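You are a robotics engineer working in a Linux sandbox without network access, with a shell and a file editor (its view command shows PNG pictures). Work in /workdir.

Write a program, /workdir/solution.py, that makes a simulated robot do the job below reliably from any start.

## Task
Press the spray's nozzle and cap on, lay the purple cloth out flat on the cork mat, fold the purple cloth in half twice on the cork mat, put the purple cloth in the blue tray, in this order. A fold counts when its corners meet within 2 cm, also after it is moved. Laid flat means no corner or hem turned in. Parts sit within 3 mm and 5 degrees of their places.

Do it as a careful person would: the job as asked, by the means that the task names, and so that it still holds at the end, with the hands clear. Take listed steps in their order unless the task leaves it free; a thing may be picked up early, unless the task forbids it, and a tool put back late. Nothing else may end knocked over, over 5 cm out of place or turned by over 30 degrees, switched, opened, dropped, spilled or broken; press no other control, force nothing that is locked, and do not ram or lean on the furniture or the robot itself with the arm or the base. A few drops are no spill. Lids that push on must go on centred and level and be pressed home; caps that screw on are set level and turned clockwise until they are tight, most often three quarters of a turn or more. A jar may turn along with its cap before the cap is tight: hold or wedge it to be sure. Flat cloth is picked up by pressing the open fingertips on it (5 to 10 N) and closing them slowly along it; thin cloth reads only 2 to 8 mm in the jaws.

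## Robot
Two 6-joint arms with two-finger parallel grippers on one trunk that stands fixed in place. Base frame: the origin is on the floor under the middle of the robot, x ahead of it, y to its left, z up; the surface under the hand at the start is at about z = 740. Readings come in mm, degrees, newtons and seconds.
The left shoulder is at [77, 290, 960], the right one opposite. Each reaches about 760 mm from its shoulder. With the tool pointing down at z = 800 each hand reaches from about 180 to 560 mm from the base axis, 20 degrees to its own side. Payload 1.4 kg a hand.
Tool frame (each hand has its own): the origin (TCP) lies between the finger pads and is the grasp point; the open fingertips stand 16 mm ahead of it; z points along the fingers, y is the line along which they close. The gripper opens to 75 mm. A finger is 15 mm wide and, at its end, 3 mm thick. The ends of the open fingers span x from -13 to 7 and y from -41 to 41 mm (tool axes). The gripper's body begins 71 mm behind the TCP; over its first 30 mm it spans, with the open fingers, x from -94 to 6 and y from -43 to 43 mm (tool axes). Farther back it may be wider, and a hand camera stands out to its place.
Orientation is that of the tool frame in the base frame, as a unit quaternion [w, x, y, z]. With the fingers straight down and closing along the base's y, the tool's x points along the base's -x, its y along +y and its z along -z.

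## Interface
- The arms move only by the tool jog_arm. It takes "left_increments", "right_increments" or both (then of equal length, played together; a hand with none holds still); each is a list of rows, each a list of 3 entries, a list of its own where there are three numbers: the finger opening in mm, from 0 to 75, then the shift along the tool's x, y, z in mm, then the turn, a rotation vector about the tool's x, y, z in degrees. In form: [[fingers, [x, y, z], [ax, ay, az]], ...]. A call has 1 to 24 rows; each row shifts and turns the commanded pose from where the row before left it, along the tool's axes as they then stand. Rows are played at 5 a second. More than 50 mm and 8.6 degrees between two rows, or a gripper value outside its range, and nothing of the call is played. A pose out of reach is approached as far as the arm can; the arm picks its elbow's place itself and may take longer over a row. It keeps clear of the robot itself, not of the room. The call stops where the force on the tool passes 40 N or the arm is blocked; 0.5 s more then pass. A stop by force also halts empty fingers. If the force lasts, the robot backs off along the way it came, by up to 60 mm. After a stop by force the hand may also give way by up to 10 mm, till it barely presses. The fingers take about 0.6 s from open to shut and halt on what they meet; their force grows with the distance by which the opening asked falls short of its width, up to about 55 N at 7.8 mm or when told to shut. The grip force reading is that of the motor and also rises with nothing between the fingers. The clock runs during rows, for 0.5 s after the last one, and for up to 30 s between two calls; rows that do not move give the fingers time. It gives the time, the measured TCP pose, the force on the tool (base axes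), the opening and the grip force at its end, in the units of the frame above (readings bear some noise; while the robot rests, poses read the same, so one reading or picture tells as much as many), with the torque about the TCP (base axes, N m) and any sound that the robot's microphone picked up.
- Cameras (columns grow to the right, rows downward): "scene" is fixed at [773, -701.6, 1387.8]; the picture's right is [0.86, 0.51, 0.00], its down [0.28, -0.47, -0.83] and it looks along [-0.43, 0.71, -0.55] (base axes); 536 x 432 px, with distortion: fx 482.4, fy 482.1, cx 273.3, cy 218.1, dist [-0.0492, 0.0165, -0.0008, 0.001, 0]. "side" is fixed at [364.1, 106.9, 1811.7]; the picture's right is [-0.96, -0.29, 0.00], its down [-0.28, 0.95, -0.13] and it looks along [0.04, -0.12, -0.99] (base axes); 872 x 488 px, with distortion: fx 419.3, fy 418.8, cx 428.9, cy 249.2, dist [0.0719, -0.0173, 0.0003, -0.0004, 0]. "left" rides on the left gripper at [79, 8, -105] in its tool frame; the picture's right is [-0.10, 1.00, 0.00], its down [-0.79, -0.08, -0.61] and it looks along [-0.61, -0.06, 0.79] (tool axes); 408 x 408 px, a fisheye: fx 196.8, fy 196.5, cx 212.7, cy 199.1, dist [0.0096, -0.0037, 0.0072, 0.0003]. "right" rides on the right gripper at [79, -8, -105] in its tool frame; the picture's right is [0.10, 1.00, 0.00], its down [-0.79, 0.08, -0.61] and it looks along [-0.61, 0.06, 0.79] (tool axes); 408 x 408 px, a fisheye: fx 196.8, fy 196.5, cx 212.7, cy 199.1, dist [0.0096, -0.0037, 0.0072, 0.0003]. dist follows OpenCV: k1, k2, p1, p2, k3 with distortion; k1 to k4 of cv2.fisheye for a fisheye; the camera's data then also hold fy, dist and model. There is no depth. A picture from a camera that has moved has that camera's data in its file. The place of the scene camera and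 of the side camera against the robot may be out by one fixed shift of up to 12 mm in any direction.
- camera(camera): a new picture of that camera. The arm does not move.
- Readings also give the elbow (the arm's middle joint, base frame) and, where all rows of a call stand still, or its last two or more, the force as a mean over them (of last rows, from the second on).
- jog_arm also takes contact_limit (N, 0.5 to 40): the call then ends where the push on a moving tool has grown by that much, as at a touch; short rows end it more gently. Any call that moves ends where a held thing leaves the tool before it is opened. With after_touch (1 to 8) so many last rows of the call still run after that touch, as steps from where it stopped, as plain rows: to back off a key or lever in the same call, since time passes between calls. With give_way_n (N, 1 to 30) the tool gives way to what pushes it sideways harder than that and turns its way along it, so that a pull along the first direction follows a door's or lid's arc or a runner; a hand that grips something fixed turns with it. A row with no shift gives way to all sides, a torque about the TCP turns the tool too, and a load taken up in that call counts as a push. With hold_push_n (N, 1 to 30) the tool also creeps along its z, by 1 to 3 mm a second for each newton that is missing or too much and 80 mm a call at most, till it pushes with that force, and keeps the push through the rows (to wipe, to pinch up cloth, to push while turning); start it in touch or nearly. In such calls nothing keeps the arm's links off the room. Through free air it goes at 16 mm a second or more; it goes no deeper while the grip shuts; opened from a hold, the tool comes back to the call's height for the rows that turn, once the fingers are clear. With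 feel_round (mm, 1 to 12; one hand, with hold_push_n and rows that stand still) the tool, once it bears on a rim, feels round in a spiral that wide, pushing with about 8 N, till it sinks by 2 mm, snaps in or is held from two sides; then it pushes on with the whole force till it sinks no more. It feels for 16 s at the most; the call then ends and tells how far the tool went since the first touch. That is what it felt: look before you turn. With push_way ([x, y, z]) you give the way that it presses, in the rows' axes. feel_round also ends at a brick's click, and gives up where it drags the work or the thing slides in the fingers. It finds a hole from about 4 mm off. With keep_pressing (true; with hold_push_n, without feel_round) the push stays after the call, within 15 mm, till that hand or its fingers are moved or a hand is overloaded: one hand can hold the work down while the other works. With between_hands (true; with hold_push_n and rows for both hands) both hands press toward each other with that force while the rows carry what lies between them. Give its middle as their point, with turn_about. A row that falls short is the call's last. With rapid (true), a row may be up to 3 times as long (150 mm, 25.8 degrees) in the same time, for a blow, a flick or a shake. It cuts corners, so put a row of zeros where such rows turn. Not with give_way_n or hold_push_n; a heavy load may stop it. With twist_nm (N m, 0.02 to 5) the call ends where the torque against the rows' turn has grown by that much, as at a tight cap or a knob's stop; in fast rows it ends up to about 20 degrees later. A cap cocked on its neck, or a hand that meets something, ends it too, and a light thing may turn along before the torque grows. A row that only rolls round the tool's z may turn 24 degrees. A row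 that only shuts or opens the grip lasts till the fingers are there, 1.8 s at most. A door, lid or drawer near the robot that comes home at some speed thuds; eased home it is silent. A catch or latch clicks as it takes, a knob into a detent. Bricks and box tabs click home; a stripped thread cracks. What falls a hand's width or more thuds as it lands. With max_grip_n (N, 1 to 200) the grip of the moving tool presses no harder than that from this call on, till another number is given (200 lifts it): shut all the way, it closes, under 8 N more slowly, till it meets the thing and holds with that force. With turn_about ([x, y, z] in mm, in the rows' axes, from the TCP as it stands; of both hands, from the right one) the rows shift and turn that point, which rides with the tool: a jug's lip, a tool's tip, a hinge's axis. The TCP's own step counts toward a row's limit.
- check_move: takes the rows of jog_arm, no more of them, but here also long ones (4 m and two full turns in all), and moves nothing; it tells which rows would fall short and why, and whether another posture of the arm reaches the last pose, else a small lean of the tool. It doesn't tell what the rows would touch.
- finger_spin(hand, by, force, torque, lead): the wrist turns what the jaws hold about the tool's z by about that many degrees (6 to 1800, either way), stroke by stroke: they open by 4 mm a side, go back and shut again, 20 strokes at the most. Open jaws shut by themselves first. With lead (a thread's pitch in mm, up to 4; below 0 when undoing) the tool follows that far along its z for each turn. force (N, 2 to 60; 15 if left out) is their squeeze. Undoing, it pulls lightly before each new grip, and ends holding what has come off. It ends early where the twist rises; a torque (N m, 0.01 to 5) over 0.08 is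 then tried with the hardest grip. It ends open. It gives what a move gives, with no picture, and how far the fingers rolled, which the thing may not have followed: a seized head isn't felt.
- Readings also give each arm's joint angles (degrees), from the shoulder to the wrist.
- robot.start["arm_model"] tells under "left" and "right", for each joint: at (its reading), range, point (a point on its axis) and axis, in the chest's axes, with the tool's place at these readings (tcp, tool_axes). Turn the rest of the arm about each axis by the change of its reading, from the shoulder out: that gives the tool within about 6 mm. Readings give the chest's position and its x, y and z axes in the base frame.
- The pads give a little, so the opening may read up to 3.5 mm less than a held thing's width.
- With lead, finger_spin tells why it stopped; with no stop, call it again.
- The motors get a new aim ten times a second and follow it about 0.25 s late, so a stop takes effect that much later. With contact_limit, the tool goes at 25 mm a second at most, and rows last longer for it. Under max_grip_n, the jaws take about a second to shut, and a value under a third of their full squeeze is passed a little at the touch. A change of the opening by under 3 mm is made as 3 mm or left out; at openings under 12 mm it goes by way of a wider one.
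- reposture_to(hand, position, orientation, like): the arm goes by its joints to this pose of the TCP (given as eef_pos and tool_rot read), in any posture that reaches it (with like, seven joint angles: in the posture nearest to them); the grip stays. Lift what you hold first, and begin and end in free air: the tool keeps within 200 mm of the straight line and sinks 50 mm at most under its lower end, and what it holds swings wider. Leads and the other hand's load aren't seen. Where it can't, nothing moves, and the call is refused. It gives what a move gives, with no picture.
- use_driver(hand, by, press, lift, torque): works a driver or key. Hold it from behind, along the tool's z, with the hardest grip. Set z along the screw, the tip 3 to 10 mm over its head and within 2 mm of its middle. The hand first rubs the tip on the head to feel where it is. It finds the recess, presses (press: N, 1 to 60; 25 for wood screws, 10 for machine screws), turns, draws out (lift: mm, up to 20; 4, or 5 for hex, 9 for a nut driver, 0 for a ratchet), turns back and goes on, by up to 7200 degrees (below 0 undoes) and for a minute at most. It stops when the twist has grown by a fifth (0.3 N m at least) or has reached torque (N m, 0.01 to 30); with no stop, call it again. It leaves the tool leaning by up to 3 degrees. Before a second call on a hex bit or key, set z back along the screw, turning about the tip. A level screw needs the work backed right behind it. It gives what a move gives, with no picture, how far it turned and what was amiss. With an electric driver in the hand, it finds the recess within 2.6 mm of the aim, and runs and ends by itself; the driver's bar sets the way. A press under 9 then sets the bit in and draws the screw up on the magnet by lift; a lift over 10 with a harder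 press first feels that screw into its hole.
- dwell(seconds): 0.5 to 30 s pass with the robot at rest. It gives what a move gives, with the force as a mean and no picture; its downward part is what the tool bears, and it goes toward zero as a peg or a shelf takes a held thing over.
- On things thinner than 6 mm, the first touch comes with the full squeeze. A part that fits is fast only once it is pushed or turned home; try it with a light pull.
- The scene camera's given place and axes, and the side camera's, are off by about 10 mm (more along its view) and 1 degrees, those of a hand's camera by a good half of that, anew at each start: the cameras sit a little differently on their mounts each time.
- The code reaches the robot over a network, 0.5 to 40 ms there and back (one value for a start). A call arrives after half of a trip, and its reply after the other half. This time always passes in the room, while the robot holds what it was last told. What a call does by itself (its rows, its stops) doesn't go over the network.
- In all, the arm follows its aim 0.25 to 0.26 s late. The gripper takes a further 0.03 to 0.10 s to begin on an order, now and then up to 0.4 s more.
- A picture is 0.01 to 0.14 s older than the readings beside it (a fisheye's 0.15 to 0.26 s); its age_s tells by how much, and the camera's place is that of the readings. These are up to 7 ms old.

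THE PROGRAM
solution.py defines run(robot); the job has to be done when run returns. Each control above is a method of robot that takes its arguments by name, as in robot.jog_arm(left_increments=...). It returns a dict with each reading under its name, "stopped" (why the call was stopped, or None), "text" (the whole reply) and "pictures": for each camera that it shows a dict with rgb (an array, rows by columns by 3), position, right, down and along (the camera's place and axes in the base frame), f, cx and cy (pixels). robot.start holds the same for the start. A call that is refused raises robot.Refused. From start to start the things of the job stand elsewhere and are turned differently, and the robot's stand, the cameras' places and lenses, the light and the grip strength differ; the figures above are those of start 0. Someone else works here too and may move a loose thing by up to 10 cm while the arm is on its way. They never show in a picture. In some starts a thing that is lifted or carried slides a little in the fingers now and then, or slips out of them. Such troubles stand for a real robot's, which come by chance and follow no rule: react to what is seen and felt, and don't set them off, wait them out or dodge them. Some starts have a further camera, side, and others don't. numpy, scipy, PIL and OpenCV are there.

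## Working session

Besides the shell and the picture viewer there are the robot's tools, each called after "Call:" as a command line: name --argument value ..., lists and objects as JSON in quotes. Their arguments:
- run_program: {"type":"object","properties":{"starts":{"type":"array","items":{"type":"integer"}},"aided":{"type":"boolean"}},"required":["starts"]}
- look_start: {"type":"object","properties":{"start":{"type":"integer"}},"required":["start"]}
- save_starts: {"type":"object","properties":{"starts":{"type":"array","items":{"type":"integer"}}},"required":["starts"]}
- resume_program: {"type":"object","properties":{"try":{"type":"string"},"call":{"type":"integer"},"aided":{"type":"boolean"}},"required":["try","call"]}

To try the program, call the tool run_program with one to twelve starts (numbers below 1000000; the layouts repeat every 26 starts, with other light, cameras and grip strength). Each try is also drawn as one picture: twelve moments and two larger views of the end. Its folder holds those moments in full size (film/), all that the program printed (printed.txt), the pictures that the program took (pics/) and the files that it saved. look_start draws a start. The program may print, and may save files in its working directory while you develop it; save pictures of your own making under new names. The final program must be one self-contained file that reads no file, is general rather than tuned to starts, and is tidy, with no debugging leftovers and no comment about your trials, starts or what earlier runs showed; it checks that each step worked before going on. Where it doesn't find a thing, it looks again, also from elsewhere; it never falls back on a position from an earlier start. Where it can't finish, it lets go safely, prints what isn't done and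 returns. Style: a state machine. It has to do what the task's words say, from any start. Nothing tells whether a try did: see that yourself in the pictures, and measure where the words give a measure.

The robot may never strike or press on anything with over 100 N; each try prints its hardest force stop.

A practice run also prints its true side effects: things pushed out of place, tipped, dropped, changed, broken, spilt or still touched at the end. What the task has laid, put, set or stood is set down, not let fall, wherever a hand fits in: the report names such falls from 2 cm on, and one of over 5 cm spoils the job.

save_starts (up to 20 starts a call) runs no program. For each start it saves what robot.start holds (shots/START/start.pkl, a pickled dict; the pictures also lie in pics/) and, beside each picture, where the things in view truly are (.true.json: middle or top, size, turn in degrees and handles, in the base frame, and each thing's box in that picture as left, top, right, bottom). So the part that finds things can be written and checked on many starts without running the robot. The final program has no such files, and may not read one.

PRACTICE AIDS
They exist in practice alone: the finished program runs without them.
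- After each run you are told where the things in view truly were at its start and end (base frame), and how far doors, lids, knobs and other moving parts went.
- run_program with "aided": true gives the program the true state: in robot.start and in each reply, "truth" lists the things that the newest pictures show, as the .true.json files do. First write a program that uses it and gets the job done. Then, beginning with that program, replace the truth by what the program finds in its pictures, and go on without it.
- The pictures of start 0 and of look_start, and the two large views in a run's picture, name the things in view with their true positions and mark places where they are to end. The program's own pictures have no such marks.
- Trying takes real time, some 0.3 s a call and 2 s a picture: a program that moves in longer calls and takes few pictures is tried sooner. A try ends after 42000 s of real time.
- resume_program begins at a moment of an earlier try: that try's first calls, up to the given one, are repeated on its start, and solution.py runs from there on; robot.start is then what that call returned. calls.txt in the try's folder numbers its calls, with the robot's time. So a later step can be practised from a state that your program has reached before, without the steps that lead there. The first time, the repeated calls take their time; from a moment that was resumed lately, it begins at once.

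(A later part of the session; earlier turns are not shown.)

```bash
cd /workdir; cat src/job.py
```

```text
# ---------------------------------------------------------------- the job

class Job:
    """The state machine. Each state does one step, checks it and returns the next state."""

    # Places over the mat's middle (x, y outward, z) and postures (yaw, tilt, lean) from which a hand sees the mat.
    SIGHTS = [(-80, 250, 250, -20, 0, 0), (-20, 150, 200, -60, 15, 0), (40, 130, 185, 20, 25, 10), (-60, 110, 130, -90, -15, 10),
              (-60, 120, 230, 40, -10, -15), (60, 200, 220, -30, 35, 0), (-110, 170, 185, -30, 10, -20)]
    # Places (x, y from the mat's middle) and postures (yaw, tilt) from which the right hand sees the spray's parts.
    LOOKOUTS = [(-150, -230, -15, 0), (-40, -330, 35, 20), (0, -150, -45, 20), (60, -200, -10, 35), (-100, -100, 0, 10),
                (-100, -380, 60, -5), (-140, -140, -70, -15)]
    # Limits for a fold's measure, which allows for the pile's height. In the tray it also has to leave room for hidden corners.
    MEET_ONCE, MEET_ON_MAT, MEET_IN_TRAY = 18.0, 22.5, 16.5
    SECONDS = 26000.0

    def __init__(self, robot):
        self.rig, self.deadline = Rig(robot), time.monotonic() + self.SECONDS
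        self.left, self.right = self.rig.arms
        self.loose = [Nozzle, Cap]
        self.bottle = self.part = self.seen = self.hold = self.goal = self.pile = self.bearing = None
        self.apart, self.pressed = np.inf, False
        self.held_last, self.areas = [], []
        self.visits, self.setbacks, self.recheck = {}, 0, self.locate_tray

    def count(self, name, most):
        """Count one more go at something, and give up if there have been too many."""
        self.visits[name] = self.visits.get(name, 0) + 1
        if self.visits[name] > most:
            raise GiveUp(f"{name} did not work in {most} goes")
        return self.visits[name]

    def calibrate(self):
        """Find the mat, and fit both arms' models and the fixed cameras to it."""
        rig = self.rig
        self.count("finding the mat", 3)
        rig.mat = Mat.find([View(rig.picture(name)) for name in rig.fixed])
        if rig.mat is None:
            raise Failed("the mat is not to be seen")
        middle = vec(np.clip(rig.mat.centre[0], 420.0, 470.0), *rig.mat.centre[1:])
        glide(rig, {arm: home(arm) for arm in rig.arms}, {arm: [OPEN] for arm in rig.arms})
        for arm in rig.arms:
            side = arm.kin.sign
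            for x, y, z, yaw, tilt, lean in self.SIGHTS:
                pose = middle + vec(x, side * y, z), tool_axes(side * yaw, tilt, side * lean)
                if arm.margin(*pose) > 2.0:
                    glide(rig, {arm: pose})
                    arm.look()
            glide(rig, {arm: home(arm)})
            if len(arm.model.poses) < 4:
                raise Failed(f"the {arm.side} hand's camera does not show the mat")
        return self.find_parts

    def find_parts(self):
        """Look over the bench for the bottle and the loose parts."""
        rig, arm, kind = self.rig, self.right, self.loose[0]
        self.count(f"putting the {kind.name} on", 16)
        views = [rig.look("scene")]
        views = views if rig.fixed["scene"] is not None else []
        wanted = [each for each in (Cap, Bottle, Nozzle) if each in self.loose + [Bottle] and not isinstance(arm.held, each)]
        rig.posts = {}
        for x, y, yaw, tilt in self.LOOKOUTS:
            pose = vec(max(min(rig.mat.centre[0], 500.0) + x, 290.0), rig.mat.centre[1] + y, 985.0), tool_axes(yaw, tilt)
            if strain(arm, *pose) < 1000.0:
                glide(rig, {arm: pose}, None if arm.held else {arm: [OPEN]})
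                views.append(arm.look())
            if len(views) > 3:
                found = {}
                for each in wanted:
                    found[each] = each.find(views, rig.mat, [part for part in found.values() if part])
                if all(found.values()):
                    break
        st('found', 'bottle', 'nozzle', 'cap')
        rig.posts = {part.name: part.post for part in found.values() if part}
        if found[Bottle] is None:
            raise Failed("the bottle is not to be seen standing on the bench")
        self.bottle, self.part = found[Bottle], found.get(kind)
        self.bottle.orient(views)
        return self.push_part if arm.held else self.inspect_part if self.part else self.check_part

    def inspect_part(self):
        """See from close by how the part rests. If neither end of a lying part shows, one will once it is stood up."""
        arm, part, views = self.right, self.part, []
        out = outward(arm, part.centre)
        for turn in (-35.0, 35.0, None, 90.0, -90.0):
            turn = wrap(2.0 * (heading(self.part.axis) - out)) / 2.0 if turn is None else turn
            views.append(peek(arm, part.centre, out + turn))
            if len(views) > 1:
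                self.part = type(part).rested(views, self.rig.mat, part.centre, (3.5, 1.5, 0.5, 0.2))
                log('   inspect', self.part.centre, self.part.axis, [round(self.part.agreement(view), 2) for view in views])
                st('seen', part.name)
                if max(self.part.agreement(view) for view in views[-2:]) < 0.6:
                    raise Failed(f"the {part.name} is not where it was seen")
                if self.part.orient(views):
                    break
        self.rig.posts[part.name] = self.part.post
        return self.take_part if self.part.axis[2] < -0.7 else self.turn_part

    def turn_part(self):
        self.count(f"standing the {self.part.name} up", 16)
        self.part = turn_over(self.right, self.part)
        return self.inspect_part

    def take_part(self):
        """Pick the standing part up with a tilt of the hand that also suits the push."""
        arm, part = self.right, self.part
        picks = grasp_poses(arm, part, FINE)[1] + 0.1 * np.abs(wrap(FINE_YAWS - outward(arm, part.centre)))
        puts = pressing_costs(arm, self.bottle, part.seat + part.hold, FINE)
        costs = picks + puts.reshape(-1, 72).min(1).repeat(72) + np.abs(FINE_TILTS - 10.0)
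        log('   take', yt(FINE[costs.argmin()]), costs.min(), picks[costs.argmin()])
        awkward = costs.min() > puts.min() + 100.0 or FINE_TILTS[costs.argmin()] > max(FINE_TILTS[puts.argmin()], 10.0) + 6.0
        if awkward and norm(part.centre - free_spot(self.rig, part)) > 80.0:
            self.count(f"fetching the {part.name}", 8)
            grasp(arm, part, FINE[(picks + np.abs(FINE_TILTS - 10.0)).argmin()])
            self.part = type(part)(put_aside(arm) + UP * part.height)
            return self.inspect_part
        grasp(arm, part, FINE[costs.argmin()])
        return self.push_part

    def push_part(self):
        if not push_on(self.right, self.bottle):
            put_aside(self.right)
            raise Failed("the part did not go on the bottle")
        let_go(self.right)
        return self.check_part

    def check_part(self):
        """Measure how high the part sits on the bottle."""
        arm, bottle, kind = self.right, self.bottle, self.loose[0]
        views = [peek(arm, bottle.foot + UP * 80.0, outward(arm, bottle.centre) + turn) for turn in (55.0, -55.0)]
        bottle.fit(views, (3.0, 1.0, 0.3, 0.1))
        self.rig.posts["bottle"] = bottle.post
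        seat = bottle.foot + UP * (kind.seat + kind.length / 2)
        part = kind(seat + UP * 8.0, -UP).fit(views, (3.5, 1.0, 0.3, 0.1), [UP])
        proud = part.centre[2] - seat[2]
        log('RESULT', kind.name, part.centre - seat, [round(each.agreement(view), 2) for view in views for each in (part, bottle)])
        st('end', kind.name, 'bottle')
        if max(part.agreement(view) for view in views) < 0.45:
            raise Failed(f"the {kind.name} is not on the bottle")
        if proud > 1.8 and self.count(f"pressing the {kind.name} home", 99) <= 3:
            press_home(arm, bottle, kind)
            return self.check_part
        if proud > 3.0:
            raise GiveUp(f"the {kind.name} sits {proud:.0f} mm too high")
        self.loose.pop(0)
        return self.find_parts if self.loose else self.locate_tray

    def locate_tray(self):
        self.count("finding the tray", 4)
        self.rig.tray, self.setbacks = find_tray(self.rig), 0
        return self.look_at_cloth

    def shun_bottle(self, margin):
        place, radius, top = self.bottle.post
        self.rig.posts = {"bottle": (place, radius + margin, top + margin / 2.0 - Cap.length),
                          "cap": (place, Cap.radius + margin, top + margin / 2.0)}

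    def on_mat(self, points, margin=18.0):
        return (np.abs(self.rig.mat.local(points)) < MAT_HALF + margin).all()

    def near_holds(self, quad):
        return {arm: Hold.on(quad, along(0.0), along(-90.0 * arm.kin.sign)) for arm in self.rig.arms}

    def look_at_cloth(self):
        """Tell from the cloth's outline whether it lies flat on the mat, or else how to open it further."""
        if time.monotonic() > self.deadline:
            raise GiveUp("the time is used up")
        self.recheck = self.look_at_cloth
        self.shun_bottle(22.0)
        seen = self.seen = survey(self.rig)
        quad = Quad(seen)
        show(seen, quad, 'look')
        if self.setbacks > 5:
            self.setbacks = 0
            return self.fetch_cloth
        leeway = min(sum(area > 0.9 for area in self.areas), 4)
        straight = quad.sides.min() > SIDE - 20.0 - leeway and max(quad.gaps.max(), quad.wobble) < 15.5 + 1.5 * leeway
        if straight and seen.area > 0.928 - 0.002 * leeway and self.on_mat(quad.corners, 10.0) and rake_postures(self.near_holds(quad))[2] < 1000.0:
            self.held_last, self.areas = [], []
            return self.fold_first
        self.areas.append(seen.area)
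        stuck = len(self.areas) > 4 and max(self.areas[-4:]) < min(max(self.areas[:-4]) + 0.03, 0.88)
        tired = len(self.areas) > (15 if seen.area > 0.8 else 10)
        heaped, away = seen.area < 0.22, np.abs(self.rig.mat.local(seen.centre)).max() > 170.0
        return self.fetch_cloth if stuck or tired or heaped or away else self.spread_cloth

    def fetch_cloth(self):
        """Bring the cloth to the mat with one hand, which also shakes its folds out."""
        self.held_last, self.areas = [], []
        corners = sorted(self.seen.corners, key=lambda corner: norm(corner.point - self.rig.mat.centre) + corner.angle)
        tried = max(self.setbacks - 2, 0)
        fetch(self.rig, self.seen, corners[tried:] + corners[:tried])
        return self.look_at_cloth

    def spread_cloth(self):
        """Spread the cloth from two corners. While it stays doubled, pinch farther in, which takes the upper layer alone."""
        doubled = len(self.areas) > 1 and self.areas[-1] < min(self.areas[-2] + 0.05, 0.72)
        draw('spread')
        if doubled:
            return self.spread_from(self.seen.corners, 46.0, 44.0)
        return self.spread_from(self.seen.corners, *((20.0, 36.0) if self.seen.area > 0.66 else (26.0, 44.0)), by_edges=True)

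    def spread_from(self, corners, depth, opening, by_edges=False):
        rig = self.rig
        across = sum(area > 0.8 for area in self.areas) in (3, 6)
        grips = choose_grips(rig, self.seen, corners, self.held_last, depth, by_edges, across)
        if grips is None:
            return self.fetch_cloth
        unlike, tips, postures, holds = grips
        mark(tips, unlike, holds)
        self.held_last = list(tips.values())
        if holds:
            self.held_last = spread_by_edges(rig, self.seen, holds)
        else:
            self.held_last = spread_by_pinches(rig, self.seen, tips, postures, opening)
        return self.look_at_cloth

    def fold_first(self):
        """Fold the near edge onto the far one, and leave the strip at the near side of the mat."""
        rig, quad = self.rig, Quad(self.seen)
        before(); draw('fold1')
        self.shun_bottle(8.0)
        holds = self.near_holds(quad)
        take(rig, self.seen, holds)
        goals = {arm: Hold.on(quad, along(180.0), hold.side, hold.depth) for arm, hold in holds.items()}
        fold_away(rig, holds, goals, max(quad.corners[:, 0].max() - strip_edge(rig), 0.0))
        log('   GOALS', [np.r_[g.corner[:2], g.way[:2], g.side[:2]].round(2).tolist() for g in goals.values()])
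        self.setbacks = 0
        return self.check_first

    def check_first(self):
        """Where one half juts out beyond the other, the outline is wider or longer than half the cloth."""
        self.recheck = self.check_first
        self.seen = survey(self.rig)
        quad = Quad(self.seen)
        show(self.seen, quad, 'fold1')
        short, long = np.sort(quad.sides).reshape(2, 2)
        if self.setbacks > 2:
            return self.start_over("the once folded cloth's end could not be taken", self.open_strip)
        if not (self.on_mat(quad.corners) and 132.0 < short[0] and short[1] < 162.0 and SIDE - 17.0 < long[0] and long[1] < SIDE + 14.0):
            return self.start_over("the first fold's corners do not meet", self.open_strip)
        for bearing, limit in ((-45.0, self.MEET_ONCE), (45.0, self.MEET_ONCE + 12.0)):
            found = pile_at(self.rig, quad, bearing)
            log('   APART1', bearing, round(found.spread))
            if found.spread > limit + self.leniency:
                return self.start_over("the first fold's corners do not meet", self.open_strip)
        return self.take_end

    def open_strip(self):
        """Spread the once folded cloth from the corners of its upper half."""
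        return self.spread_from([corner for corner in self.seen.corners if corner.point[0] > self.seen.centre[0]], 36.0, 44.0)

    def open_square(self):
        """Shake the twice folded cloth out from the loose corner of its top layer."""
        loose = along(-45.0 if self.on_mat(self.seen.centre) else -110.0)
        fetch(self.rig, self.seen, sorted(self.seen.corners, key=lambda corner: -corner.point @ loose), 42.0)
        return self.look_at_cloth

    def take_end(self):
        """Take the strip's left end by its loose corners."""
        draw('fold2')
        self.hold = Hold.on(Quad(self.seen), along(-90.0), along(180.0), Hold.DEPTH, 16.0)
        self.goal = Hold.on(Quad(self.seen), along(90.0), along(180.0), Hold.DEPTH + 1.0, 16.0)
        self.goal.sight(self.seen.views)
        take_pair(self.rig, self.seen, self.hold)
        return self.fold_second

    def fold_second(self):
        """Fold the strip's left end onto its right one."""
        fold_across(self.rig, self.hold, self.goal)
        self.setbacks, self.pressed = 0, False
        log('   GOAL2', [np.r_[g.corner[:2], g.way[:2], g.side[:2]].round(2).tolist() for g in (self.hold, self.goal)])
        return self.check_second

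    def measure(self, bearing):
        """Measure how far apart the four corners lie, which point to a bearing. Long edges tell of corners hidden under the top layer."""
        quad = Quad(self.seen)
        self.pile, self.apart = None, np.inf
        if 125.0 < quad.sides.min() and quad.sides.max() < 195.0:
            self.pile = pile_at(self.rig, quad, bearing)
            hems, _, crease, ends = np.roll(quad.sides, -norm(quad.corners - self.pile.hold.corner).argmin())
            self.apart = max(self.pile.apart, (hems + crease) / 2.0 - 143.5, hems - 149.0, ends - 151.0, abs(hems - crease) - 8.0)
        log('   APART', ints([self.pile.spread, self.pile.apart, self.apart]) if self.pile else None); pile('measured')

    @property
    def leniency(self):
        """How much is added to the limits for a fold when little time is left to make a better one."""
        return np.interp(self.deadline - time.monotonic(), (1000.0, 1800.0, 3300.0, 7000.0, 9000.0), (20.0, 7.5, 4.0, 2.5, 0.0))

    def check_second(self):
        self.recheck = self.check_second
        self.seen = survey(self.rig)
        show(self.seen, Quad(self.seen), 'fold2')
        self.measure(-45.0)
        if self.pile and self.pile.spread < self.MEET_ON_MAT and self.pile.apart > self.MEET_IN_TRAY and not self.pressed:
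            return self.press_corners
        if self.on_mat(self.seen.points) and self.apart < self.MEET_ON_MAT + self.leniency:
            return self.stow_cloth
        return self.start_over("the second fold's corners do not meet", self.open_square)

    def press_corners(self):
        self.pressed = True
        draw('press')
        press_down(self.rig, self.pile)
        return self.check_second

    def stow_cloth(self):
        rig = self.rig
        rig.tray = find_tray(rig)
        draw('stow')
        way = take_apex(rig, self.seen, self.left, min(self.setbacks, 3))
        self.setbacks, self.recheck = 0, self.look_at_cloth
        self.bearing = tow(rig, self.left, way)
        return self.check_tray

    def check_tray(self):
        """See that the cloth lies inside the tray and is still folded."""
        rig = self.rig
        self.recheck = self.check_tray
        views = list(over_tray(rig, [(30.0, 230.0, 25.0), (20.0, 370.0, -10.0)]))
        seen = outline_in(views, self.seen.plan, Tray.FLOOR + 3.0)
        if seen is None:
            return self.start_over("the cloth is not in the tray", self.look_at_cloth)
        self.seen = seen
        show(seen, Quad(seen), 'tray'); log('   inside', np.abs(rig.tray.local(seen.points)).max(0), ints(rig.tray.local(Quad(seen).corners)), round(self.bearing))
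        self.measure(self.bearing)
        if np.abs(rig.tray.local(seen.points)).max() < Tray.HALF + 8.0 and self.apart < self.MEET_IN_TRAY + self.leniency:
            return self.finish
        return self.start_over("the cloth does not lie folded in the tray", self.open_square)

    def start_over(self, reason, state):
        print(f"{reason}: laying it out again")
        self.held_last, self.areas, self.recheck = [], [], self.look_at_cloth
        return state

    def finish(self):
        glide(self.rig, {arm: home(arm) for arm in self.rig.arms})
        if self.apart < 20.0:
            print("The nozzle and the cap are on, and the cloth lies in the tray, folded twice.")
        else:
            print("Not done: the cloth lies folded in the tray, but its corners were not seen to meet within 2 cm.")

    def recover(self):
        """Get the hands clear after a step that did not work, and start again from what is to be seen."""
        rig = self.rig
        if rig.mat is None:
            return self.calibrate
        if not self.loose:
            self.put_cloth_down()
        for arm in rig.arms:
            if arm.held is None and arm.width < 30.0:
                arm.fingers(arm.width + 20.0, 3)
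            if arm.point[2] < 940.0:
                arm.move(at_height(arm.point, min(arm.point[2] + 100.0, 950.0)), arm.axes, step=15.0)
        if rig.tray and self.setbacks > 5:
            self.recheck = self.look_at_cloth
        return self.find_parts if self.loose else self.recheck

    def put_cloth_down(self):
        """Lay down a cloth that is still held."""
        arms = holding(self.rig)
        if len(arms) == 2 or arms and self.setbacks > 5:
            self.rig.play({arm: path(arm.aimed, tip_pose(at_height(tip_of(arm.aimed), MAT_Z + 25.0), arm.aimed[1]), 20.0) for arm in arms})
            release(self.rig, arms)
        elif arms:
            other = self.left if arms[0] is self.right else self.right
            glide(self.rig, {other: home(other)}, {other: [OPEN]})
            drape(self.rig, arms[0])
```

View /workdir/runs/143_start89/film.png

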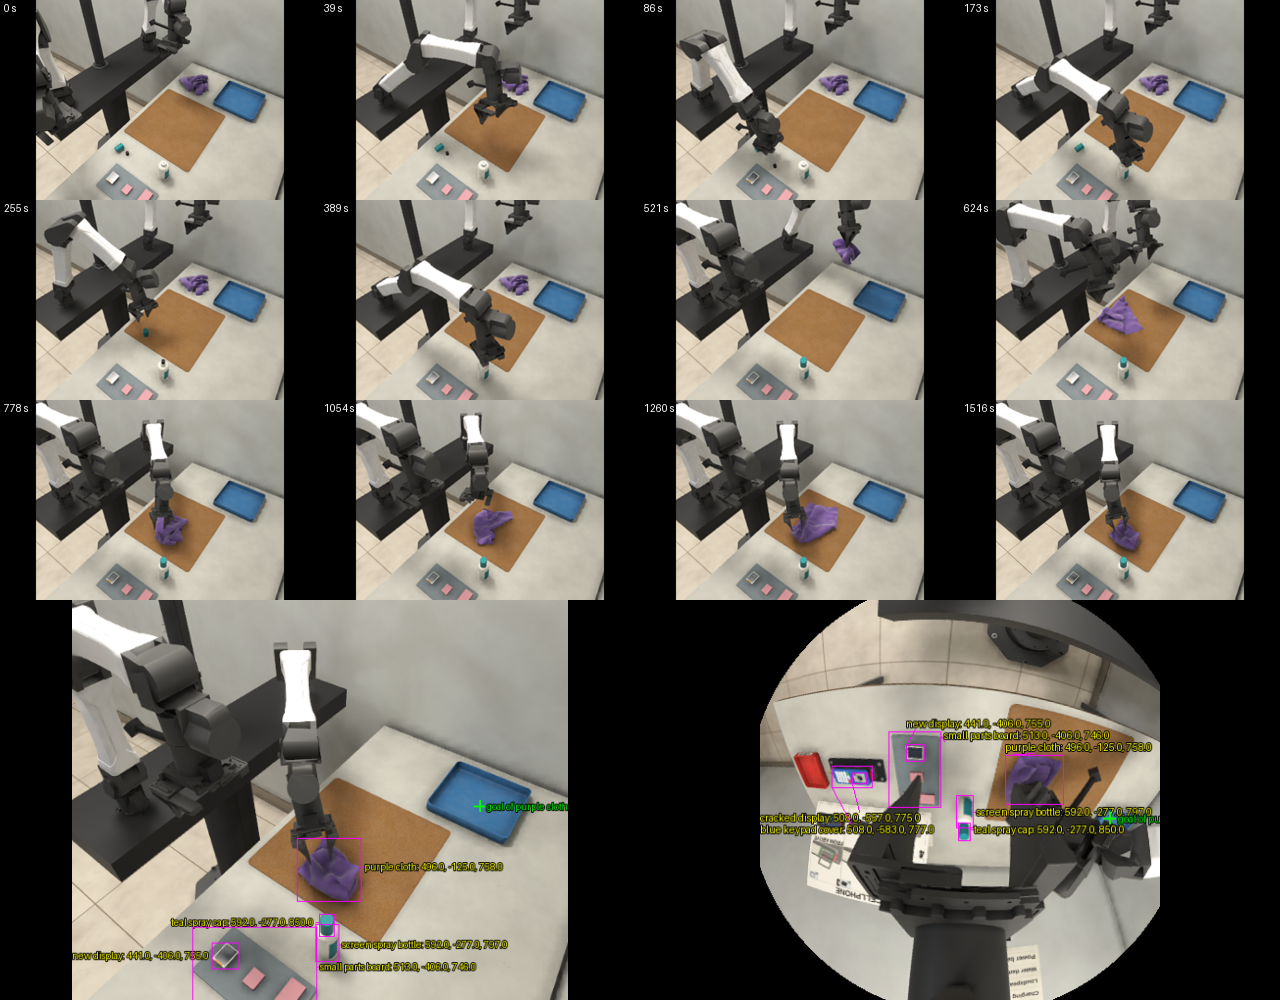

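```bash
cd /workdir; sed -n '1,12p;258,345p' runs/143_start89/dev.txt | cut -c1-250; ls runs/143_start89 | head -30; ls runs/143_start89/pics | wc -l
```

```text
[0] STATE calibrate 0
[47] FAILED the right hand's camera does not show the mat 
[47] STATE recover 58.4
[47] STATE find_parts 58.4
[57]    find Cap [([359.8, -281.8, 753.0], 0.97), ([590.6, -262.5, 758.0], 0.73), ([590.7, -263.0, 758.0], 0.73), ([590.5, -262.5, 758.0], 0.73)]
[57]    find Bottle [([586.3, -269.6, 783.5], 0.52), ([586.4, -269.2, 783.5], 0.51)]
[57]    find Nozzle [([403.8, -279.8, 748.0], 0.98), ([432.8, -385.4, 748.0], 0.19), ([443.1, -406.2, 748.0], 0.0), ([817.6, -262.4, 747.0], 0.2)]
[57]     found [('bottle', [584.4, -263.9, 797.0], 165.0, 0), ('nozzle', [401.4, -277.1, 748.0], -45.0, 0), ('cap', [356.4, -279.1, 753.0], 80.0, 90)]
[57] STATE inspect_part 67.9
[63]    inspect [ 398.3 -281.3  748. ] [ 0.  0. -1.] [0.63, 0.5]
[63]     seen [('nozzle', [401.4, -277.1, 748.0], -45.0, 0)]
[63] STATE take_part 78.5
[367]    pushed -1.8 16.53 -6.25 -3.75 True
[367]     pushed [('cap', [587.4, -264.9, 851.0], -163.0, 2), ('bottle', [585.4, -264.9, 797.0], 164.0, 2)]
[369] STATE check_part 408.3
[375] RESULT cap [0.  0.  0.7] [1.0, 0.0, 0.76, 0.62]
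[375]     end [('cap', [583.4, -264.9, 850.0], -163.0, 0), ('bottle', [583.4, -264.9, 797.0], 164.0, 0)]
[375] STATE locate_tray 417.4
[380]    tray [196. 331.] [218. 218.] 90.0
[380] STATE look_at_cloth 420.9
[388]    QUAD look area 0.18 sides [121.   78.7 137.8 175.6] gaps [ 4.2  5.3  0.2 29.4] wob 41.8
[388]    TRUE look 0.27 top 797.0 sides [ 87. 140. 125. 115.] z [-2. -2. -2. -2.]
[388] STATE fetch_cloth 426.7
[392]    hover left (-82, 10) 0.0
[395]    pinch [('l', [-8.4, 1.2, 0.5], 3.3, np.float64(7.54))]
[399] STATE look_at_cloth 459.5
[403]    QUAD look area 0.08 sides [326.6 730.  331.9  79.3] gaps [ 49.8 374.3 188.4   3. ] wob 13.3
[403]    TRUE look 0.45 top 777.0 sides [130. 243. 156. 257.] z [ 1.  1. 23.  1.]
[403] STATE fetch_cloth 463.0
[407]    hover left (-52, 20) 0.0
[410]    pinch [('l', [2.3, -3.3, 2.9], 4.8, np.float64(7.24))]
[414] STATE look_at_cloth 489.6
[418]    QUAD look area 0.06 sides [1889.2   78.7  132.6 2025.4] gaps [1890.2    3.8    5.1    5.3] wob 16.1
[418]    TRUE look 0.31 top 778.0 sides [120.  36. 152. 230.] z [ 9. 11. 13.  1.]
[418] STATE fetch_cloth 493.3
[422]    hover left (-44, 30) 0.0
[425]    pinch [('l', [2.0, -6.8, 2.7], 6.3, np.float64(7.66))]
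[430] STATE look_at_cloth 529.8
[434]    QUAD look area 0.08 sides [127.4  85.2 146.6   3.5] gaps [ 4.3 10.2 13.3  6.7] wob 23.0
[434]    TRUE look 0.22 top 786.0 sides [ 55.  50. 130. 139.] z [13. 11. 19.  1.]
[434] STATE fetch_cloth 533.3
[438]    hover left (-90, 20) 0.0
[441]    pinch [('l', [7.5, -2.6, 0.1], 3.3, np.float64(7.61))]
[446] STATE look_at_cloth 571.8
[450]    QUAD look area 0.27 sides [ 63.3 171.5 229.2 199.5] gaps [ 7.9  7.1 10.2 11.7] wob 7.6
[450]    TRUE look 0.31 top 781.0 sides [239. 102.  32. 131.] z [ 1. 22.  7. 28.]
[450] STATE spread_cloth 575.3
[450]    chooseR 66 [(1, 35), (3, 114)]
[454]    hover left (-65, 45) 0.0
[455]    hover right (131, 5) 0.07
[455]    corner [-2,2] 1:[2,-9,22]
[455]    corner [-4,6] 
[459]    rake [('l', 21.0, (-65, 45), '[4,-2,1]', 2.6, 1), ('r', 21.0, (131, 5), '[-3,2,2]', 4.1, 4)]
[461]     taken l w2.6 (-68, 46, 3) 1:[-2,-19,23] 2:[63,37,-3] r w3.3 (130, 6, -1) 
[467]    tension 3.1 188 200
[471]    laid -1.0 32.04 144.17 192.5 [((-100, 46), (-100, 47, 2), (-97, 45)), ((98, 6), (99, 7, -1), (97, 5))] 10
[474] STATE look_at_cloth 621.5
[478]    QUAD look area 0.15 sides [228.7  61.3 108.7 119.8] gaps [40.1 18.7  1.3  7.5] wob 29.5
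[478]    TRUE look 0.34 top 783.0 sides [231. 147.  17. 112.] z [ 1. 13.  9.  6.]
[478] STATE fetch_cloth 625.3
[482]    hover left (-105, 10) 0.0
[485]    pinch [('l', [-3.4, 2.8, 1.2], 3.0, np.float64(6.74))]
[489] STATE look_at_cloth 652.6
[493]    QUAD look area 0.21 sides [126.7 150.7  90.3 182.4] gaps [22.5 21.   3.8  1.2] wob 19.6
[493]    TRUE look 0.33 top 794.0 sides [ 43. 148. 199. 141.] z [40. 16.  1.  1.]
[493] STATE fetch_cloth 656.2
[497]    hover left (-82, 10) 0.0
[500]    pinch [('l', [11.7, -0.1, 0.4], 2.2, np.float64(8.48))]
[504] STATE look_at_cloth 682.2
[508]    QUAD look area 0.19 sides [268.2 103.3 101.7 249.8] gaps [128.6   5.2   4.    9.5] wob 50.8
[508]    TRUE look 0.33 top 797.0 sides [ 53. 102.  80. 142.] z [21.  8. 32. 16.]
[508] STATE fetch_cloth 685.7
[512]    hover left (-67, 25) 0.0
[515]    pinch [('l', [-3.3, -4.4, 0.9], 2.6, np.float64(8.31))]
[519] STATE look_at_cloth 716.8
[523]    QUAD look area 0.21 sides [120.  188.7 100.1 157.1] gaps [ 2.4 14.9  9.7  3.5] wob 27.9
[523]    TRUE look 0.38 top 786.0 sides [151. 141.  55. 242.] z [ 9. 10.  2.  1.]
[523] STATE fetch_cloth 720.4
[527]    hover left (-7, 10) 0.0
[530]    pinch [('l', [0.3, 0.1, 1.3], 2.6, np.float64(8.2))]
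[534] STATE look_at_cloth 747.0
[538]    QUAD look area 0.09 sides [ 86.6 104.3 110.7  75. ] gaps [ 2.9 17.   4.8 15.1] wob 25.4
[538]    TRUE look 0.3 top 785.0 sides [223.  50. 203. 119.] z [17.  1.  1.  2.]
[538] STATE fetch_cloth 750.5
[542]    hover left (-75, 25) 0.0
[545]    pinch [('l', [6.8, -3.5, 1.5], 3.3, np.float64(6.73))]
[549] STATE look_at_cloth 777.9
[553]    QUAD look area 0.12 sides [139.7 213.4  22.9 163.1] gaps [16.8 44.1 24.   1.6] wob 30.8
[553]    TRUE look 0.29 top 785.0 sides [124.  79. 107.  81.] z [14.  1.  1.  3.]
[553] STATE fetch_cloth 781.4
[557]    hover left (-82, 25) 0.0
[560]    pinch [('l', [5.6, -4.2, 1.1], 5.2, np.float64(7.81))]
[564] STATE look_at_cloth 817.0
[568]    QUAD look area 0.18 sides [184.2 135.4 110.2 120.2] gaps [21.2 12.4 32.5  1.3] wob 54.4
[568]    TRUE look 0.24 top 801.0 sides [92. 42. 37. 82.] z [14.  7.  1. 16.]
[568] STATE fetch_cloth 820.5
[572]    hover left (-45, 15) 0.0
[575]    pinch [('l', [-5.0, -5.3, 0.4], 2.6, np.float64(8.34))]
[579] STATE look_at_cloth 845.6
[583]    QUAD look area 0.19 sides [125.4 205.9 116.4  95.1] gaps [ 4.  23.7 20.2  1.7] wob 29.4
calls.pkl
calls.txt
dev.txt
film
film.png
pics
printed.txt
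shots.pkl
solution.py
top_0388.png
top_0403.png
top_0418.png
top_0434.png
top_0450.png
top_0478.png
top_0493.png
top_0508.png
top_0523.png
top_0538.png
top_0553.png
top_0568.png
top_0583.png
top_0598.png
top_0613.png
top_0644.png
top_0659.png
top_0674.png
top_0689.png
top_0704.png
top_0738.png
352
```

```bash
cd /workdir; cat src/cloth.py
```

```text
# ---------------------------------------------------------------- handling the cloth

SHUT = 1.2  # the opening asked for to hold cloth
FIRM = 0.9  # the least opening read with a fresh grip on it


def outline_in(views, plan, z=MAT_Z + 2.0):
    """The outline of the largest patch of cloth that views show, or None."""
    round_brush = cv2.getStructuringElement(cv2.MORPH_ELLIPSE, (9, 9))
    patches = blobs(cv2.morphologyEx(cloth_map(views, plan, z).astype(np.uint8), cv2.MORPH_CLOSE, round_brush), 4000)
    return Outline(patches[0], plan, views) if patches else None


def survey(rig, aside=0.0):
    """The cloth's outline, seen from above by both hands' cameras, which follow it if it lies off the mat's middle."""
    centre = rig.mat.centre
    plan = TopMap(centre - [260.0, 400.0, 0.0], centre + [340.0, 520.0, 0.0])
    for otherwise in (150.0, -70.0, 0.0):
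        poses = {arm: (vec(min(centre[0] - 90.0, 410.0), centre[1] + arm.kin.sign * 150.0 + aside, 1010.0),
                       tool_axes(aside / 6.0 - arm.kin.sign * 25.0, 22.0)) for arm in rig.arms}
        glide(rig, poses, {arm: [OPEN] for arm in rig.arms})
        found = outline_in([arm.look() for arm in rig.arms], plan)
        better = otherwise if found is None else np.clip(found.centre[1] - centre[1], -70.0, 150.0)
        if found is not None and abs(better - aside) < 120.0:
            return found
        aside = better
    raise Failed("the cloth is not to be seen")


def pinch_postures(spots):
    """Postures for the hands at spots, and their cost. A spot is a point for the fingertips and a direction for the jaws."""
    costs = {arm: 0.3 * np.abs(wrap(2.0 * (YAWS + 90.0 - heading(jaws)))) / 2.0 + 0.15 * np.abs(wrap(YAWS - outward(arm, tip)))
             + 0.7 * np.abs(TILTS - 10.0) + np.maximum(TILTS - 30.0, 0.0) + 1000.0 * (arm.rig.tray.beside(tip) < 30.0)
             for arm, (tip, jaws) in spots.items()}
    return best_postures({arm: spot[0] for arm, spot in spots.items()}, dict.fromkeys(spots, POSTURES), costs, (0.0, 70.0))


def hover(rig, seen, tips, postures):
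    """Bring the hands over spots of the cloth and check that it still lies as it was seen. Returns the hands' views."""
    goals = {arm: tip_pose(tips[arm] + UP * 115.0, postures[arm]) if arm in tips else home(arm)
             for arm in rig.arms if arm not in holding(rig)}
    glide(rig, goals)
    rig.play({arm: path(arm.aimed, tip_pose(tips[arm] + UP * 70.0, postures[arm])) for arm in tips})
    views = {}
    for arm, tip in tips.items():
        if norm(tip_of(arm.pose) - tip - UP * 70.0) > 25.0:
            raise Failed(f"the {arm.side} hand did not get over the cloth")
        view = views[arm] = arm.look()
        view.origin, view.axes = arm.model.camera(arm.q)
        near = (norm(seen.plan.xy - tip[:2]) < 70.0) & (ndimage.distance_transform_edt(seen.mask) > 8.0)
        missing = np.mean(seen.plan.of(view, bare(view.image), MAT_Z + 2.0)[near] > 0.5)
        log('   hover', arm.side, yt(postures[arm]), round(float(missing), 2))
        if missing > 0.15:
            raise Failed("the cloth is not where it was seen")
    return views


def slip_row(stopped):
    """The row in which a call ended because cloth slid off a pad, or 0. While the jaws close, that does no harm."""
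    match = re.search(r"row (\d+).*left the tool", stopped or "")
    return int(match[1]) if match else 0


def stroke(rig, shifts, openings, push):
    """Hand by hand, press the fingertips down and move the fingers from one opening to another while the hand shifts."""
    for arm, shift in shifts.items():
        shares = np.r_[np.zeros(9), np.linspace(0.0, 1.0, 8), 1.0]
        while len(shares) > 1:
            point, axes = arm.aimed
            poses = [(point + shift * (share - shares[0]), axes) if share > last else None for last, share in zip(shares, shares[1:])]
            stopped = arm.play(poses, np.interp(shares[1:], (0.0, 1.0), openings),
                               hold_push_n=push, push_way=(arm.axes.T @ -UP).tolist(), max_grip_n=200.0)
            shares = shares[slip_row(stopped) or len(shares):]


def lower(rig, tips, postures, opening, height=12.0, rounds=1):
    """Bring the open fingertips to a height over spots, placed so that they land on them under a push."""
    goals = {arm: tip_pose(tips[arm] - 7.0 * at_height(postures[arm][:, 2], 0.0) + UP * height, postures[arm]) for arm in tips}
    rig.play({arm: path(arm.aimed, goals[arm], 15.0) + [None] for arm in tips}, dict.fromkeys(tips, [opening]))
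    for _ in range(rounds):
        settle(rig, goals)


def pinch(rig, tips, postures, opening, shifts=None):
    """Pinch the cloth up at spots. A hand that gets nothing tries once more, pressing harder."""
    lower(rig, tips, postures, opening)
    stroke(rig, shifts or dict.fromkeys(tips, np.zeros(3)), (opening, SHUT), 7.0)
    log('   pinch', [(arm.side[0], (tip_of(arm.pose) - tips[arm]).round(1).tolist(), arm.width, arm.force[2]) for arm in tips])
    for arm in set(tips) - set(holding(rig, FIRM)):
        rise(rig, [arm], UP * 12.0)
        lower(rig, {arm: at_height(tip_of(arm.pose), MAT_Z)}, postures, opening)
        stroke(rig, {arm: np.zeros(3)}, (opening, SHUT), 10.0)
        log('   repinch', arm.side, arm.width)
    check_grip(rig, list(tips), opening)


def check_grip(rig, arms, opening):
    if set(holding(rig, FIRM)) != set(arms):
        release(rig, arms, opening)
        raise Failed("the fingers did not get the cloth")


def settle(rig, goals):
    """Work off what the soft joints have left of a move."""
    fixes = {arm: (arm.aimed[0] + 0.85 * (point - arm.point), from_rotvec(0.7 * to_rotvec(axes @ arm.axes.T)) @ arm.aimed[1])
             for arm, (point, axes) in goals.items()}
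    rig.play({arm: [fix, None] for arm, fix in fixes.items()})


def rise(rig, arms, by=UP * 70.0):
    rig.play({arm: path(arm.pose, (arm.point + by, arm.axes), 12.0) for arm in arms})


def release(rig, arms, opening=40.0):
    rig.play(dict.fromkeys(arms, [None] * 4), dict.fromkeys(arms, np.linspace(SHUT, opening, 5)[1:]))
    rise(rig, arms)


def holding(rig, least=0.25):
    """The hands with cloth in their jaws. It thins out as it is carried."""
    return [arm for arm in rig.arms if arm.grip == SHUT and least < arm.width < 14.0]


def waypoints(stages, step=60.0):
    """Points at most a step apart on the straight ways between stages, without the first."""
    points = []
    for a, b in zip(stages, stages[1:]):
        count = int(np.ceil(max(np.abs(b - a).max(), 1.0) / step))
        points += [a + (b - a) * k / count for k in range(1, count + 1)]
    return points


def carry(rig, ways, wishes, step=22.0):
    """Lead the cloth along ways, and check that it stays in the hands."""
    poses, cost = plan_carry({arm: arm.aimed for arm in ways}, ways, wishes, step)
    if cost > 1000.0:
        raise Failed("the hands cannot follow the way that the cloth has to go")
    stopped = rig.play(poses)
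    if stopped or set(holding(rig)) != set(ways):
        raise Failed(f"the cloth was not carried all the way ({stopped or 'it left the fingers'})")


def work_place(rig):
    """Where the flat cloth's middle is to lie: all on the mat, as handy as may be, and with room between it and the bottle."""
    x, y, _ = rig.posts["bottle"][0]
    beside = min(abs(x - strip_edge(rig) + 14.0), abs(x - rig.mat.centre[0] + 110.0))
    least = y + 128.0 + np.sqrt(max(145.0 ** 2 - beside ** 2, 95.0 ** 2))
    return rig.mat.centre + np.clip(vec(450.0, max(least, 2.0), MAT_Z) - rig.mat.centre, [-16.0, 0.0, 0.0], [16.0, 20.0, 0.0])


def strip_edge(rig):
    """How far ahead the once folded cloth's loose edges are to lie."""
    return max(rig.mat.centre[0] - 30.0, 430.0)


def drape(rig, arm):
    """Let the cloth hang from one hand and draw it across the mat, so that its lowest corner trails."""
    tip, side = tip_of(arm.aimed), arm.kin.sign
    middle = vec(min(rig.mat.centre[0], 470.0), *rig.mat.centre[1:])
    aside = 290.0 if arm is rig.left else min(rig.posts["bottle"][0][1] + 170.0 - middle[1], -60.0)
    way = waypoints([tip, at_height(tip, max(tip[2], MAT_Z + 120.0)), middle + vec(0.0, aside, 340.0),
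                     middle + vec(0.0, side * -50.0, 40.0), middle + vec(0.0, side * -130.0, 16.0)])
    carry(rig, {arm: way}, {arm: [tool_axes(side * -45.0, 15.0)] * len(way)}, 26.0)
    release(rig, [arm])


def fetch(rig, seen, corners, depth=24.0):
    """Take the first of some corners that a hand reaches well, and drape the cloth from it."""
    options = []
    for rank, corner in enumerate(corners):
        tip = corner.point + unit(corner.inward + unit(seen.centre - corner.point)) * depth
        for arm in rig.arms:
            postures, cost = pinch_postures({arm: (tip, np.cross(UP, corner.inward))})
            options.append((cost + 40.0 * rank + 60.0 * (arm is rig.right), arm, tip, postures))
    cost, arm, tip, postures = min(options, key=lambda option: option[0])
    if cost > 1000.0:
        raise Failed("the cloth is out of reach")
    hover(rig, seen, {arm: tip}, postures)
    pinch(rig, {arm: tip}, postures, 52.0)
    drape(rig, arm)


class Span:
    """Both hands holding the cloth. A stage is the middle between them, their line's turn from the y axis and their distance."""

    def __init__(self, rig):
        self.rig = rig
        self.first = self.stage()
        self.axes = {arm: rot(2, -self.first[3]) @ arm.axes for arm in rig.arms}

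    def stage(self):
        left, right = (tip_of(arm.aimed) for arm in self.rig.arms)
        return np.r_[(left + right) / 2.0, wrap(heading(left - right) - 90.0), norm((left - right)[:2])]

    def go(self, stages, step=22.0, lean=0.0):
        """Go through stages, leaning the hands about their line by the end."""
        scale = vec(1.0, 1.0, 1.0, 3.0, 1.0)
        way = [stage / scale for stage in waypoints([stage * scale for stage in [self.stage()] + stages])]
        leans = np.linspace(0.0, lean, len(way) + 1)[1:]
        ways = {arm: [w[:3] + arm.kin.sign * w[4] / 2.0 * along(90.0 + w[3]) for w in way] for arm in self.axes}
        wishes = {arm: [rot(2, w[3]) @ rot(1, -more) @ axes for w, more in zip(way, leans)] for arm, axes in self.axes.items()}
        carry(self.rig, ways, wishes, step)

    def tension(self):
        left, right = self.rig.arms
        return float((right.force - left.force) @ unit(left.point - right.point)) / 2.0

    def widen(self, by, rest):
        """Move the hands apart and wait for some rows."""
        out = along(90.0 + self.stage()[3]) * by / 2.0
        self.rig.play({arm: [(arm.aimed[0] + arm.kin.sign * out, arm.aimed[1])] + [None] * rest for arm in self.axes}, exact=True)
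        if len(holding(self.rig)) < 2:
            raise Failed("the cloth left the fingers")

    def stretch(self, most):
        """Draw the hands apart till the cloth is taut, and ease off again. Returns their distance."""
        slack, pull = None, 0.0
        for _ in range(20):
            if self.stage()[4] > most or pull > 2.1:
                break
            self.widen(8.0 if pull > 1.0 else 12.0, 2)
            slack = min(self.tension(), 1.5) if slack is None else slack
            pull = self.tension() - slack
        log('   tension', round(self.tension(), 1), round(norm(tip_of(self.rig.left.pose) - tip_of(self.rig.right.pose))), round(self.stage()[4]))
        self.widen(-9.0 - 3.0 * np.clip(pull - 2.6, -0.5, 3.0), 0)
        return self.stage()[4]


def hem_cost(seen, first, second):
    """How little the outline from one corner to another looks like a whole hem with clean corners."""
    chord = second.point - first.point
    stretch = seen.stretch(first.index, first.index + (second.index - first.index) % len(seen.points))
    bend = np.abs(np.cross(stretch - first.point, unit(chord))[:, 2]).max()
    length = 0.5 * max(SIDE - 6.0 - norm(chord), 0.0) + 1.5 * max(norm(chord) - SIDE - 6.0, 0.0)
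    return length + 0.6 * bend + sum(0.3 * max(90.0 - c.angle, 0.0) + 0.6 * max(c.angle - 92.0, 0.0) for c in (first, second))


def grip_spot(corner, depth):
    return corner.point + corner.inward * depth, np.cross(UP, corner.inward)


def edge_holds(rig, ends, turn, toward):
    """Holds at two corners: on the edge between them if the cloth is to be laid toward the robot, else on the edges beside it."""
    holds = {}
    for arm, corner in zip(rig.arms, ends):
        side, other = sorted(corner.sides, key=lambda side: side @ along(turn + 90.0) * arm.kin.sign, reverse=not toward)
        inset = Hold.INSET + Hold.DEPTH * np.tan(np.radians(np.clip(90.0 - corner.angle, 0.0, 35.0)))
        holds[arm] = Hold(corner.point, unit(other - (other @ side) * side), side, Hold.DEPTH, inset, turn)
    return holds


def choose_grips(rig, seen, corners, last, depth, by_edges, across):
    """The two corners to spread the cloth from, other than those held last: spots, postures and, if edges can be raked, holds.

    With across, a side edge is preferred, so that the cloth hangs the other way than before."""
    pairs = [(hem_cost(seen, a, b) + 60.0 * all(any(norm((c.point - p)[:2]) < 65.0 for p in last) for c in (a, b)), a, b)
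             for a in corners for b in corners if norm(a.point - b.point) > 150.0]
    options = []
    for unlike, *pair in sorted(pairs, key=lambda pair: pair[0])[:5]:
        for ends in (pair, pair[::-1]):
            turn = wrap(heading(ends[0].point - ends[1].point) - 90.0)
            if abs(turn) > 115.0:
                continue
            toward = (seen.centre - ends[0].point) @ along(turn) > 0.0
            spots = {arm: grip_spot(corner, depth) for arm, corner in zip(rig.arms, ends)}
            ways = [({arm: spot[0] for arm, spot in spots.items()}, *pinch_postures(spots), None)]
            if by_edges:
                holds = edge_holds(rig, ends, turn, toward)
                ways.append((*rake_postures(holds), holds))
            for tips, postures, cost, holds in ways:
                if cost < 1000.0:
                    pinched = (12.0 + 25.0 * (seen.area > 0.8)) * by_edges + 6.0 * toward
                    options.append((unlike + 0.06 * cost + (0.1 - 0.9 * across) * abs(turn) + pinched * (holds is None), unlike, tips, postures, holds))
    return min(options, key=lambda option: option[0])[1:] if options else None


def spread(rig, seen):
    """Hang the cloth taut between both hands and lay it on the mat, the held edge leading.

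    Returns the way along x that it was laid, and whether the jaws could be levelled at the end."""
    def stage(x, z):
        return vec(x, place[1], MAT_Z + z, 0.0, width)

    span, place = Span(rig), work_place(rig)
    first = span.first
    way = -np.sign((seen.centre - first[:3]) @ along(first[3]))
    end = max(place[0] + 120.0, 566.0) if way > 0.0 else min(place[0] - 112.0, 392.0)
    start = np.clip(end - way * 390.0, 240.0, 710.0)
    width = first[4]
    span.go([first + vec(0.0, 0.0, 110.0, 0.0, 0.0), stage(np.clip(first[0], 380.0, 500.0), 320.0)], 30.0)
    width = span.stretch(330.0)
    span.go([stage(start, 308.0)], 30.0)
    spy('hang')
    level = max(abs(end - start) - 275.0, 61.0)
    span.go([stage(start + way * 60.0, 240.0), stage(start + way * level, 240.0),
             stage(end - way * 24.0, 75.0), stage(end - way * 7.0, 32.0), stage(end, 12.0)])
    tips = {arm: tip_of(arm.aimed) for arm in rig.arms}
    costs = {arm: angle_between(POSTURES, span.axes[arm]) + angle_between(POSTURES, arm.axes)
             + strain(arm, *tip_pose(tip, halfway(POSTURES, arm.axes)), spare=-5.0) for arm, tip in tips.items()}
    postures, cost = best_postures(tips, dict.fromkeys(tips, POSTURES), costs)
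    log('   laid', way, first[3], first[4], width, [(yt(span.axes[a]), ytl(a.axes), yt(postures[a])) for a in tips], round(cost))
    if cost < 1000.0:
        rig.play({arm: path(arm.aimed, tip_pose(tip, postures[arm])) for arm, tip in tips.items()})
    spy('laid')
    return way, cost < 1000.0


def spread_by_edges(rig, seen, holds):
    """Spread the cloth from two raked corners. Returns where they end."""
    take(rig, seen, holds)
    signs = {arm: -np.sign(arm.axes[:, 1] @ hold.way) for arm, hold in holds.items()}
    spread(rig, seen)
    ends = [tip_of(arm.pose) for arm in holds]
    let_fall(rig, {arm: unit(at_height(arm.axes[:, 1], 0.0)) * sign for arm, sign in signs.items()}, 22.0, (9.0, 5.0), 20.0)
    return ends


def spread_by_pinches(rig, seen, tips, postures, opening):
    """Spread the cloth from two pinched corners, and smooth the pinches out. Returns where they end."""
    def gathered(axes, line):
        return 0.5 * opening * abs(axes[:, 1] @ line) * line

    hover(rig, seen, tips, postures)
    line = unit(tips[rig.left] - tips[rig.right])
    pinch(rig, tips, postures, opening, {arm: -arm.kin.sign * gathered(postures[arm], line) - UP for arm in tips})
    way, level = spread(rig, seen)
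    if not level:
        release(rig, rig.arms)
        return []
    stroke(rig, {arm: arm.kin.sign * gathered(arm.axes, along(90.0)) + way * gathered(arm.axes, along(0.0)) for arm in tips}, (SHUT, opening), 4.0)
    ends = [tip_of(arm.pose) for arm in tips]
    rise(rig, rig.arms)
    return ends
```

```bash
cd /workdir; ls runs/143_start89/pics | grep png | tr '\n' ' ' | cut -c1-2500; cat src/view.py
```

```text
000_left.png 000_right.png 000_scene.png 000_side.png 001_scene.png 002_side.png 006_left.png 010_left.png 014_left.png 018_left.png 022_left.png 025_left.png 029_left.png 034_right.png 037_right.png 041_right.png 045_right.png 049_right.png 052_right.png 056_right.png 058_scene.png 061_right.png 065_right.png 068_right.png 072_right.png 075_right.png 079_right.png 082_right.png 086_right.png 088_scene.png 091_right.png 095_right.png 098_right.png 102_right.png 105_right.png 109_right.png 112_right.png 115_right.png 127_right.png 130_right.png 136_right.png 139_right.png 143_right.png 163_right.png 171_right.png 191_right.png 195_right.png 196_scene.png 199_right.png 202_right.png 205_right.png 209_right.png 212_right.png 215_right.png 218_right.png 222_right.png 234_right.png 237_right.png 243_right.png 254_right.png 257_right.png 260_right.png 263_right.png 266_right.png 280_right.png 283_right.png 289_right.png 292_right.png 295_right.png 319_right.png 325_right.png 348_right.png 356_right.png 379_right.png 385_right.png 413_right.png 416_right.png 417_scene.png 418_side.png 421_left.png 424_left.png 425_right.png 428_left.png 429_right.png 433_left.png 444_left.png 445_right.png 450_left.png 461_left.png 462_right.png 466_left.png 478_left.png 479_right.png 483_left.png 495_left.png 496_right.png 501_left.png 502_right.png 508_scene.png 525_left.png 526_right.png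 530_left.png 540_left.png 541_right.png 546_left.png 556_left.png 557_right.png 561_left.png 572_left.png 573_right.png 577_left.png 588_left.png 589_right.png 593_left.png 604_left.png 605_right.png 609_left.png 620_left.png 621_right.png 625_left.png 635_left.png 636_right.png 640_left.png 651_left.png 652_right.png 656_left.png 667_left.png 668_right.png 672_left.png 673_right.png 679_scene.png 698_left.png 699_right.png 703_left.png 714_left.png 715_right.png 719_left.png 729_left.png 730_right.png 735_left.png 745_left.png 746_right.png 750_left.png 761_left.png 762_right.png 766_left.png 767_right.png 773_scene.png 795_left.png 796_right.png 800_left.png 801_right.png 823_left.png 824_right.png 828_left.png 840_left.png 841_right.png 845_left.png 855_left.png 856_right.png 860_left.png 872_left.png 873_right.png 877_left.png 888_left.png 889_right.png 893_left.png 904_left.png 905_right.png 909_left.png 920_left.png 921_right.png 925_left.png 936_left.png 937_right.png 941_left.png 

# ---------------------------------------------------------------- cameras

class View:
    """One picture with its lens and its place in the base frame."""

    def __init__(self, picture):
        self.image = balanced(np.asarray(picture["rgb"]))
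        self.origin = np.array(picture["position"], float)
        axes = np.column_stack([picture["right"], picture["down"], picture["along"]])
        self.axes = Rotation.from_matrix(axes).as_matrix()
        self.focal = vec(picture["f"], picture.get("fy", picture["f"]))
        self.centre = vec(picture["cx"], picture["cy"])
        self.dist = np.array(picture.get("dist", np.zeros(5)), float)
        self.fisheye = picture.get("model") == "fisheye"

    def pixels(self, local):
        """Pixels of points given in the camera's own axes."""
        x, y, z = np.moveaxis(np.asarray(local, float), -1, 0)
        k = self.dist
        if self.fisheye:
            r = np.maximum(np.hypot(x, y), 1e-9)
            t = np.minimum(np.arctan2(r, z), 1.6)
            s = t * (1 + t * t * (k[0] + t * t * (k[1] + t * t * (k[2] + t * t * k[3])))) / r
            u, v = x * s, y * s
        else:
            z = np.maximum(z, 1e-3)
            x, y = np.clip(x / z, -1.8, 1.8), np.clip(y / z, -1.8, 1.8)
            r2 = np.minimum(x * x + y * y, 2.0)
            s = 1 + r2 * (k[0] + r2 * (k[1] + r2 * k[4]))
            u = x * s + 2 * k[2] * x * y + k[3] * (r2 + 2 * x * x)
            v = y * s + k[2] * (r2 + 2 * y * y) + 2 * k[3] * x * y
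        return np.stack([u, v], -1) * self.focal + self.centre

    def local_rays(self, pixels):
        """Unit directions of pixels in the camera's own axes."""
        uv = (np.asarray(pixels, float) - self.centre) / self.focal
        k = self.dist
        if self.fisheye:
            r = np.maximum(np.linalg.norm(uv, axis=-1, keepdims=True), 1e-9)
            t = r
            for _ in range(8):
                t = r / (1 + t * t * (k[0] + t * t * (k[1] + t * t * (k[2] + t * t * k[3]))))
            return np.concatenate([uv / r * np.sin(t), np.cos(t)], -1)
        xy, one = uv, np.ones_like(uv[..., :1])
        for _ in range(8):
            xy = xy + uv - (self.pixels(np.concatenate([xy, one], -1)) - self.centre) / self.focal
        rays = np.concatenate([xy, one], -1)
        return rays / np.linalg.norm(rays, axis=-1, keepdims=True)

    def project(self, points):
        return self.pixels((np.asarray(points, float) - self.origin) @ self.axes)

    def shows(self, pixels):
        """Whether pixels lie inside the picture and the lens's circle."""
        inside = ((pixels > 1.0) & (pixels < np.array(self.image.shape[1::-1]) - 2.0)).all(-1)
        return inside & ((norm((pixels - self.centre) / self.focal) < 1.08) | (not self.fisheye))

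    def rays(self, pixels):
        return self.local_rays(pixels) @ self.axes.T

    def on_plane(self, pixels, z):
        rays = self.rays(pixels)
        return self.origin + rays * ((z - self.origin[2]) / np.minimum(rays[..., 2:], -1e-3))

    def sample(self, image, points, fill=0):
        """An image's values where a grid of base-frame points appears in it."""
        uv = self.project(points).astype(np.float32)
        return cv2.remap(image, uv[..., 0], uv[..., 1], cv2.INTER_LINEAR, borderValue=fill)
```

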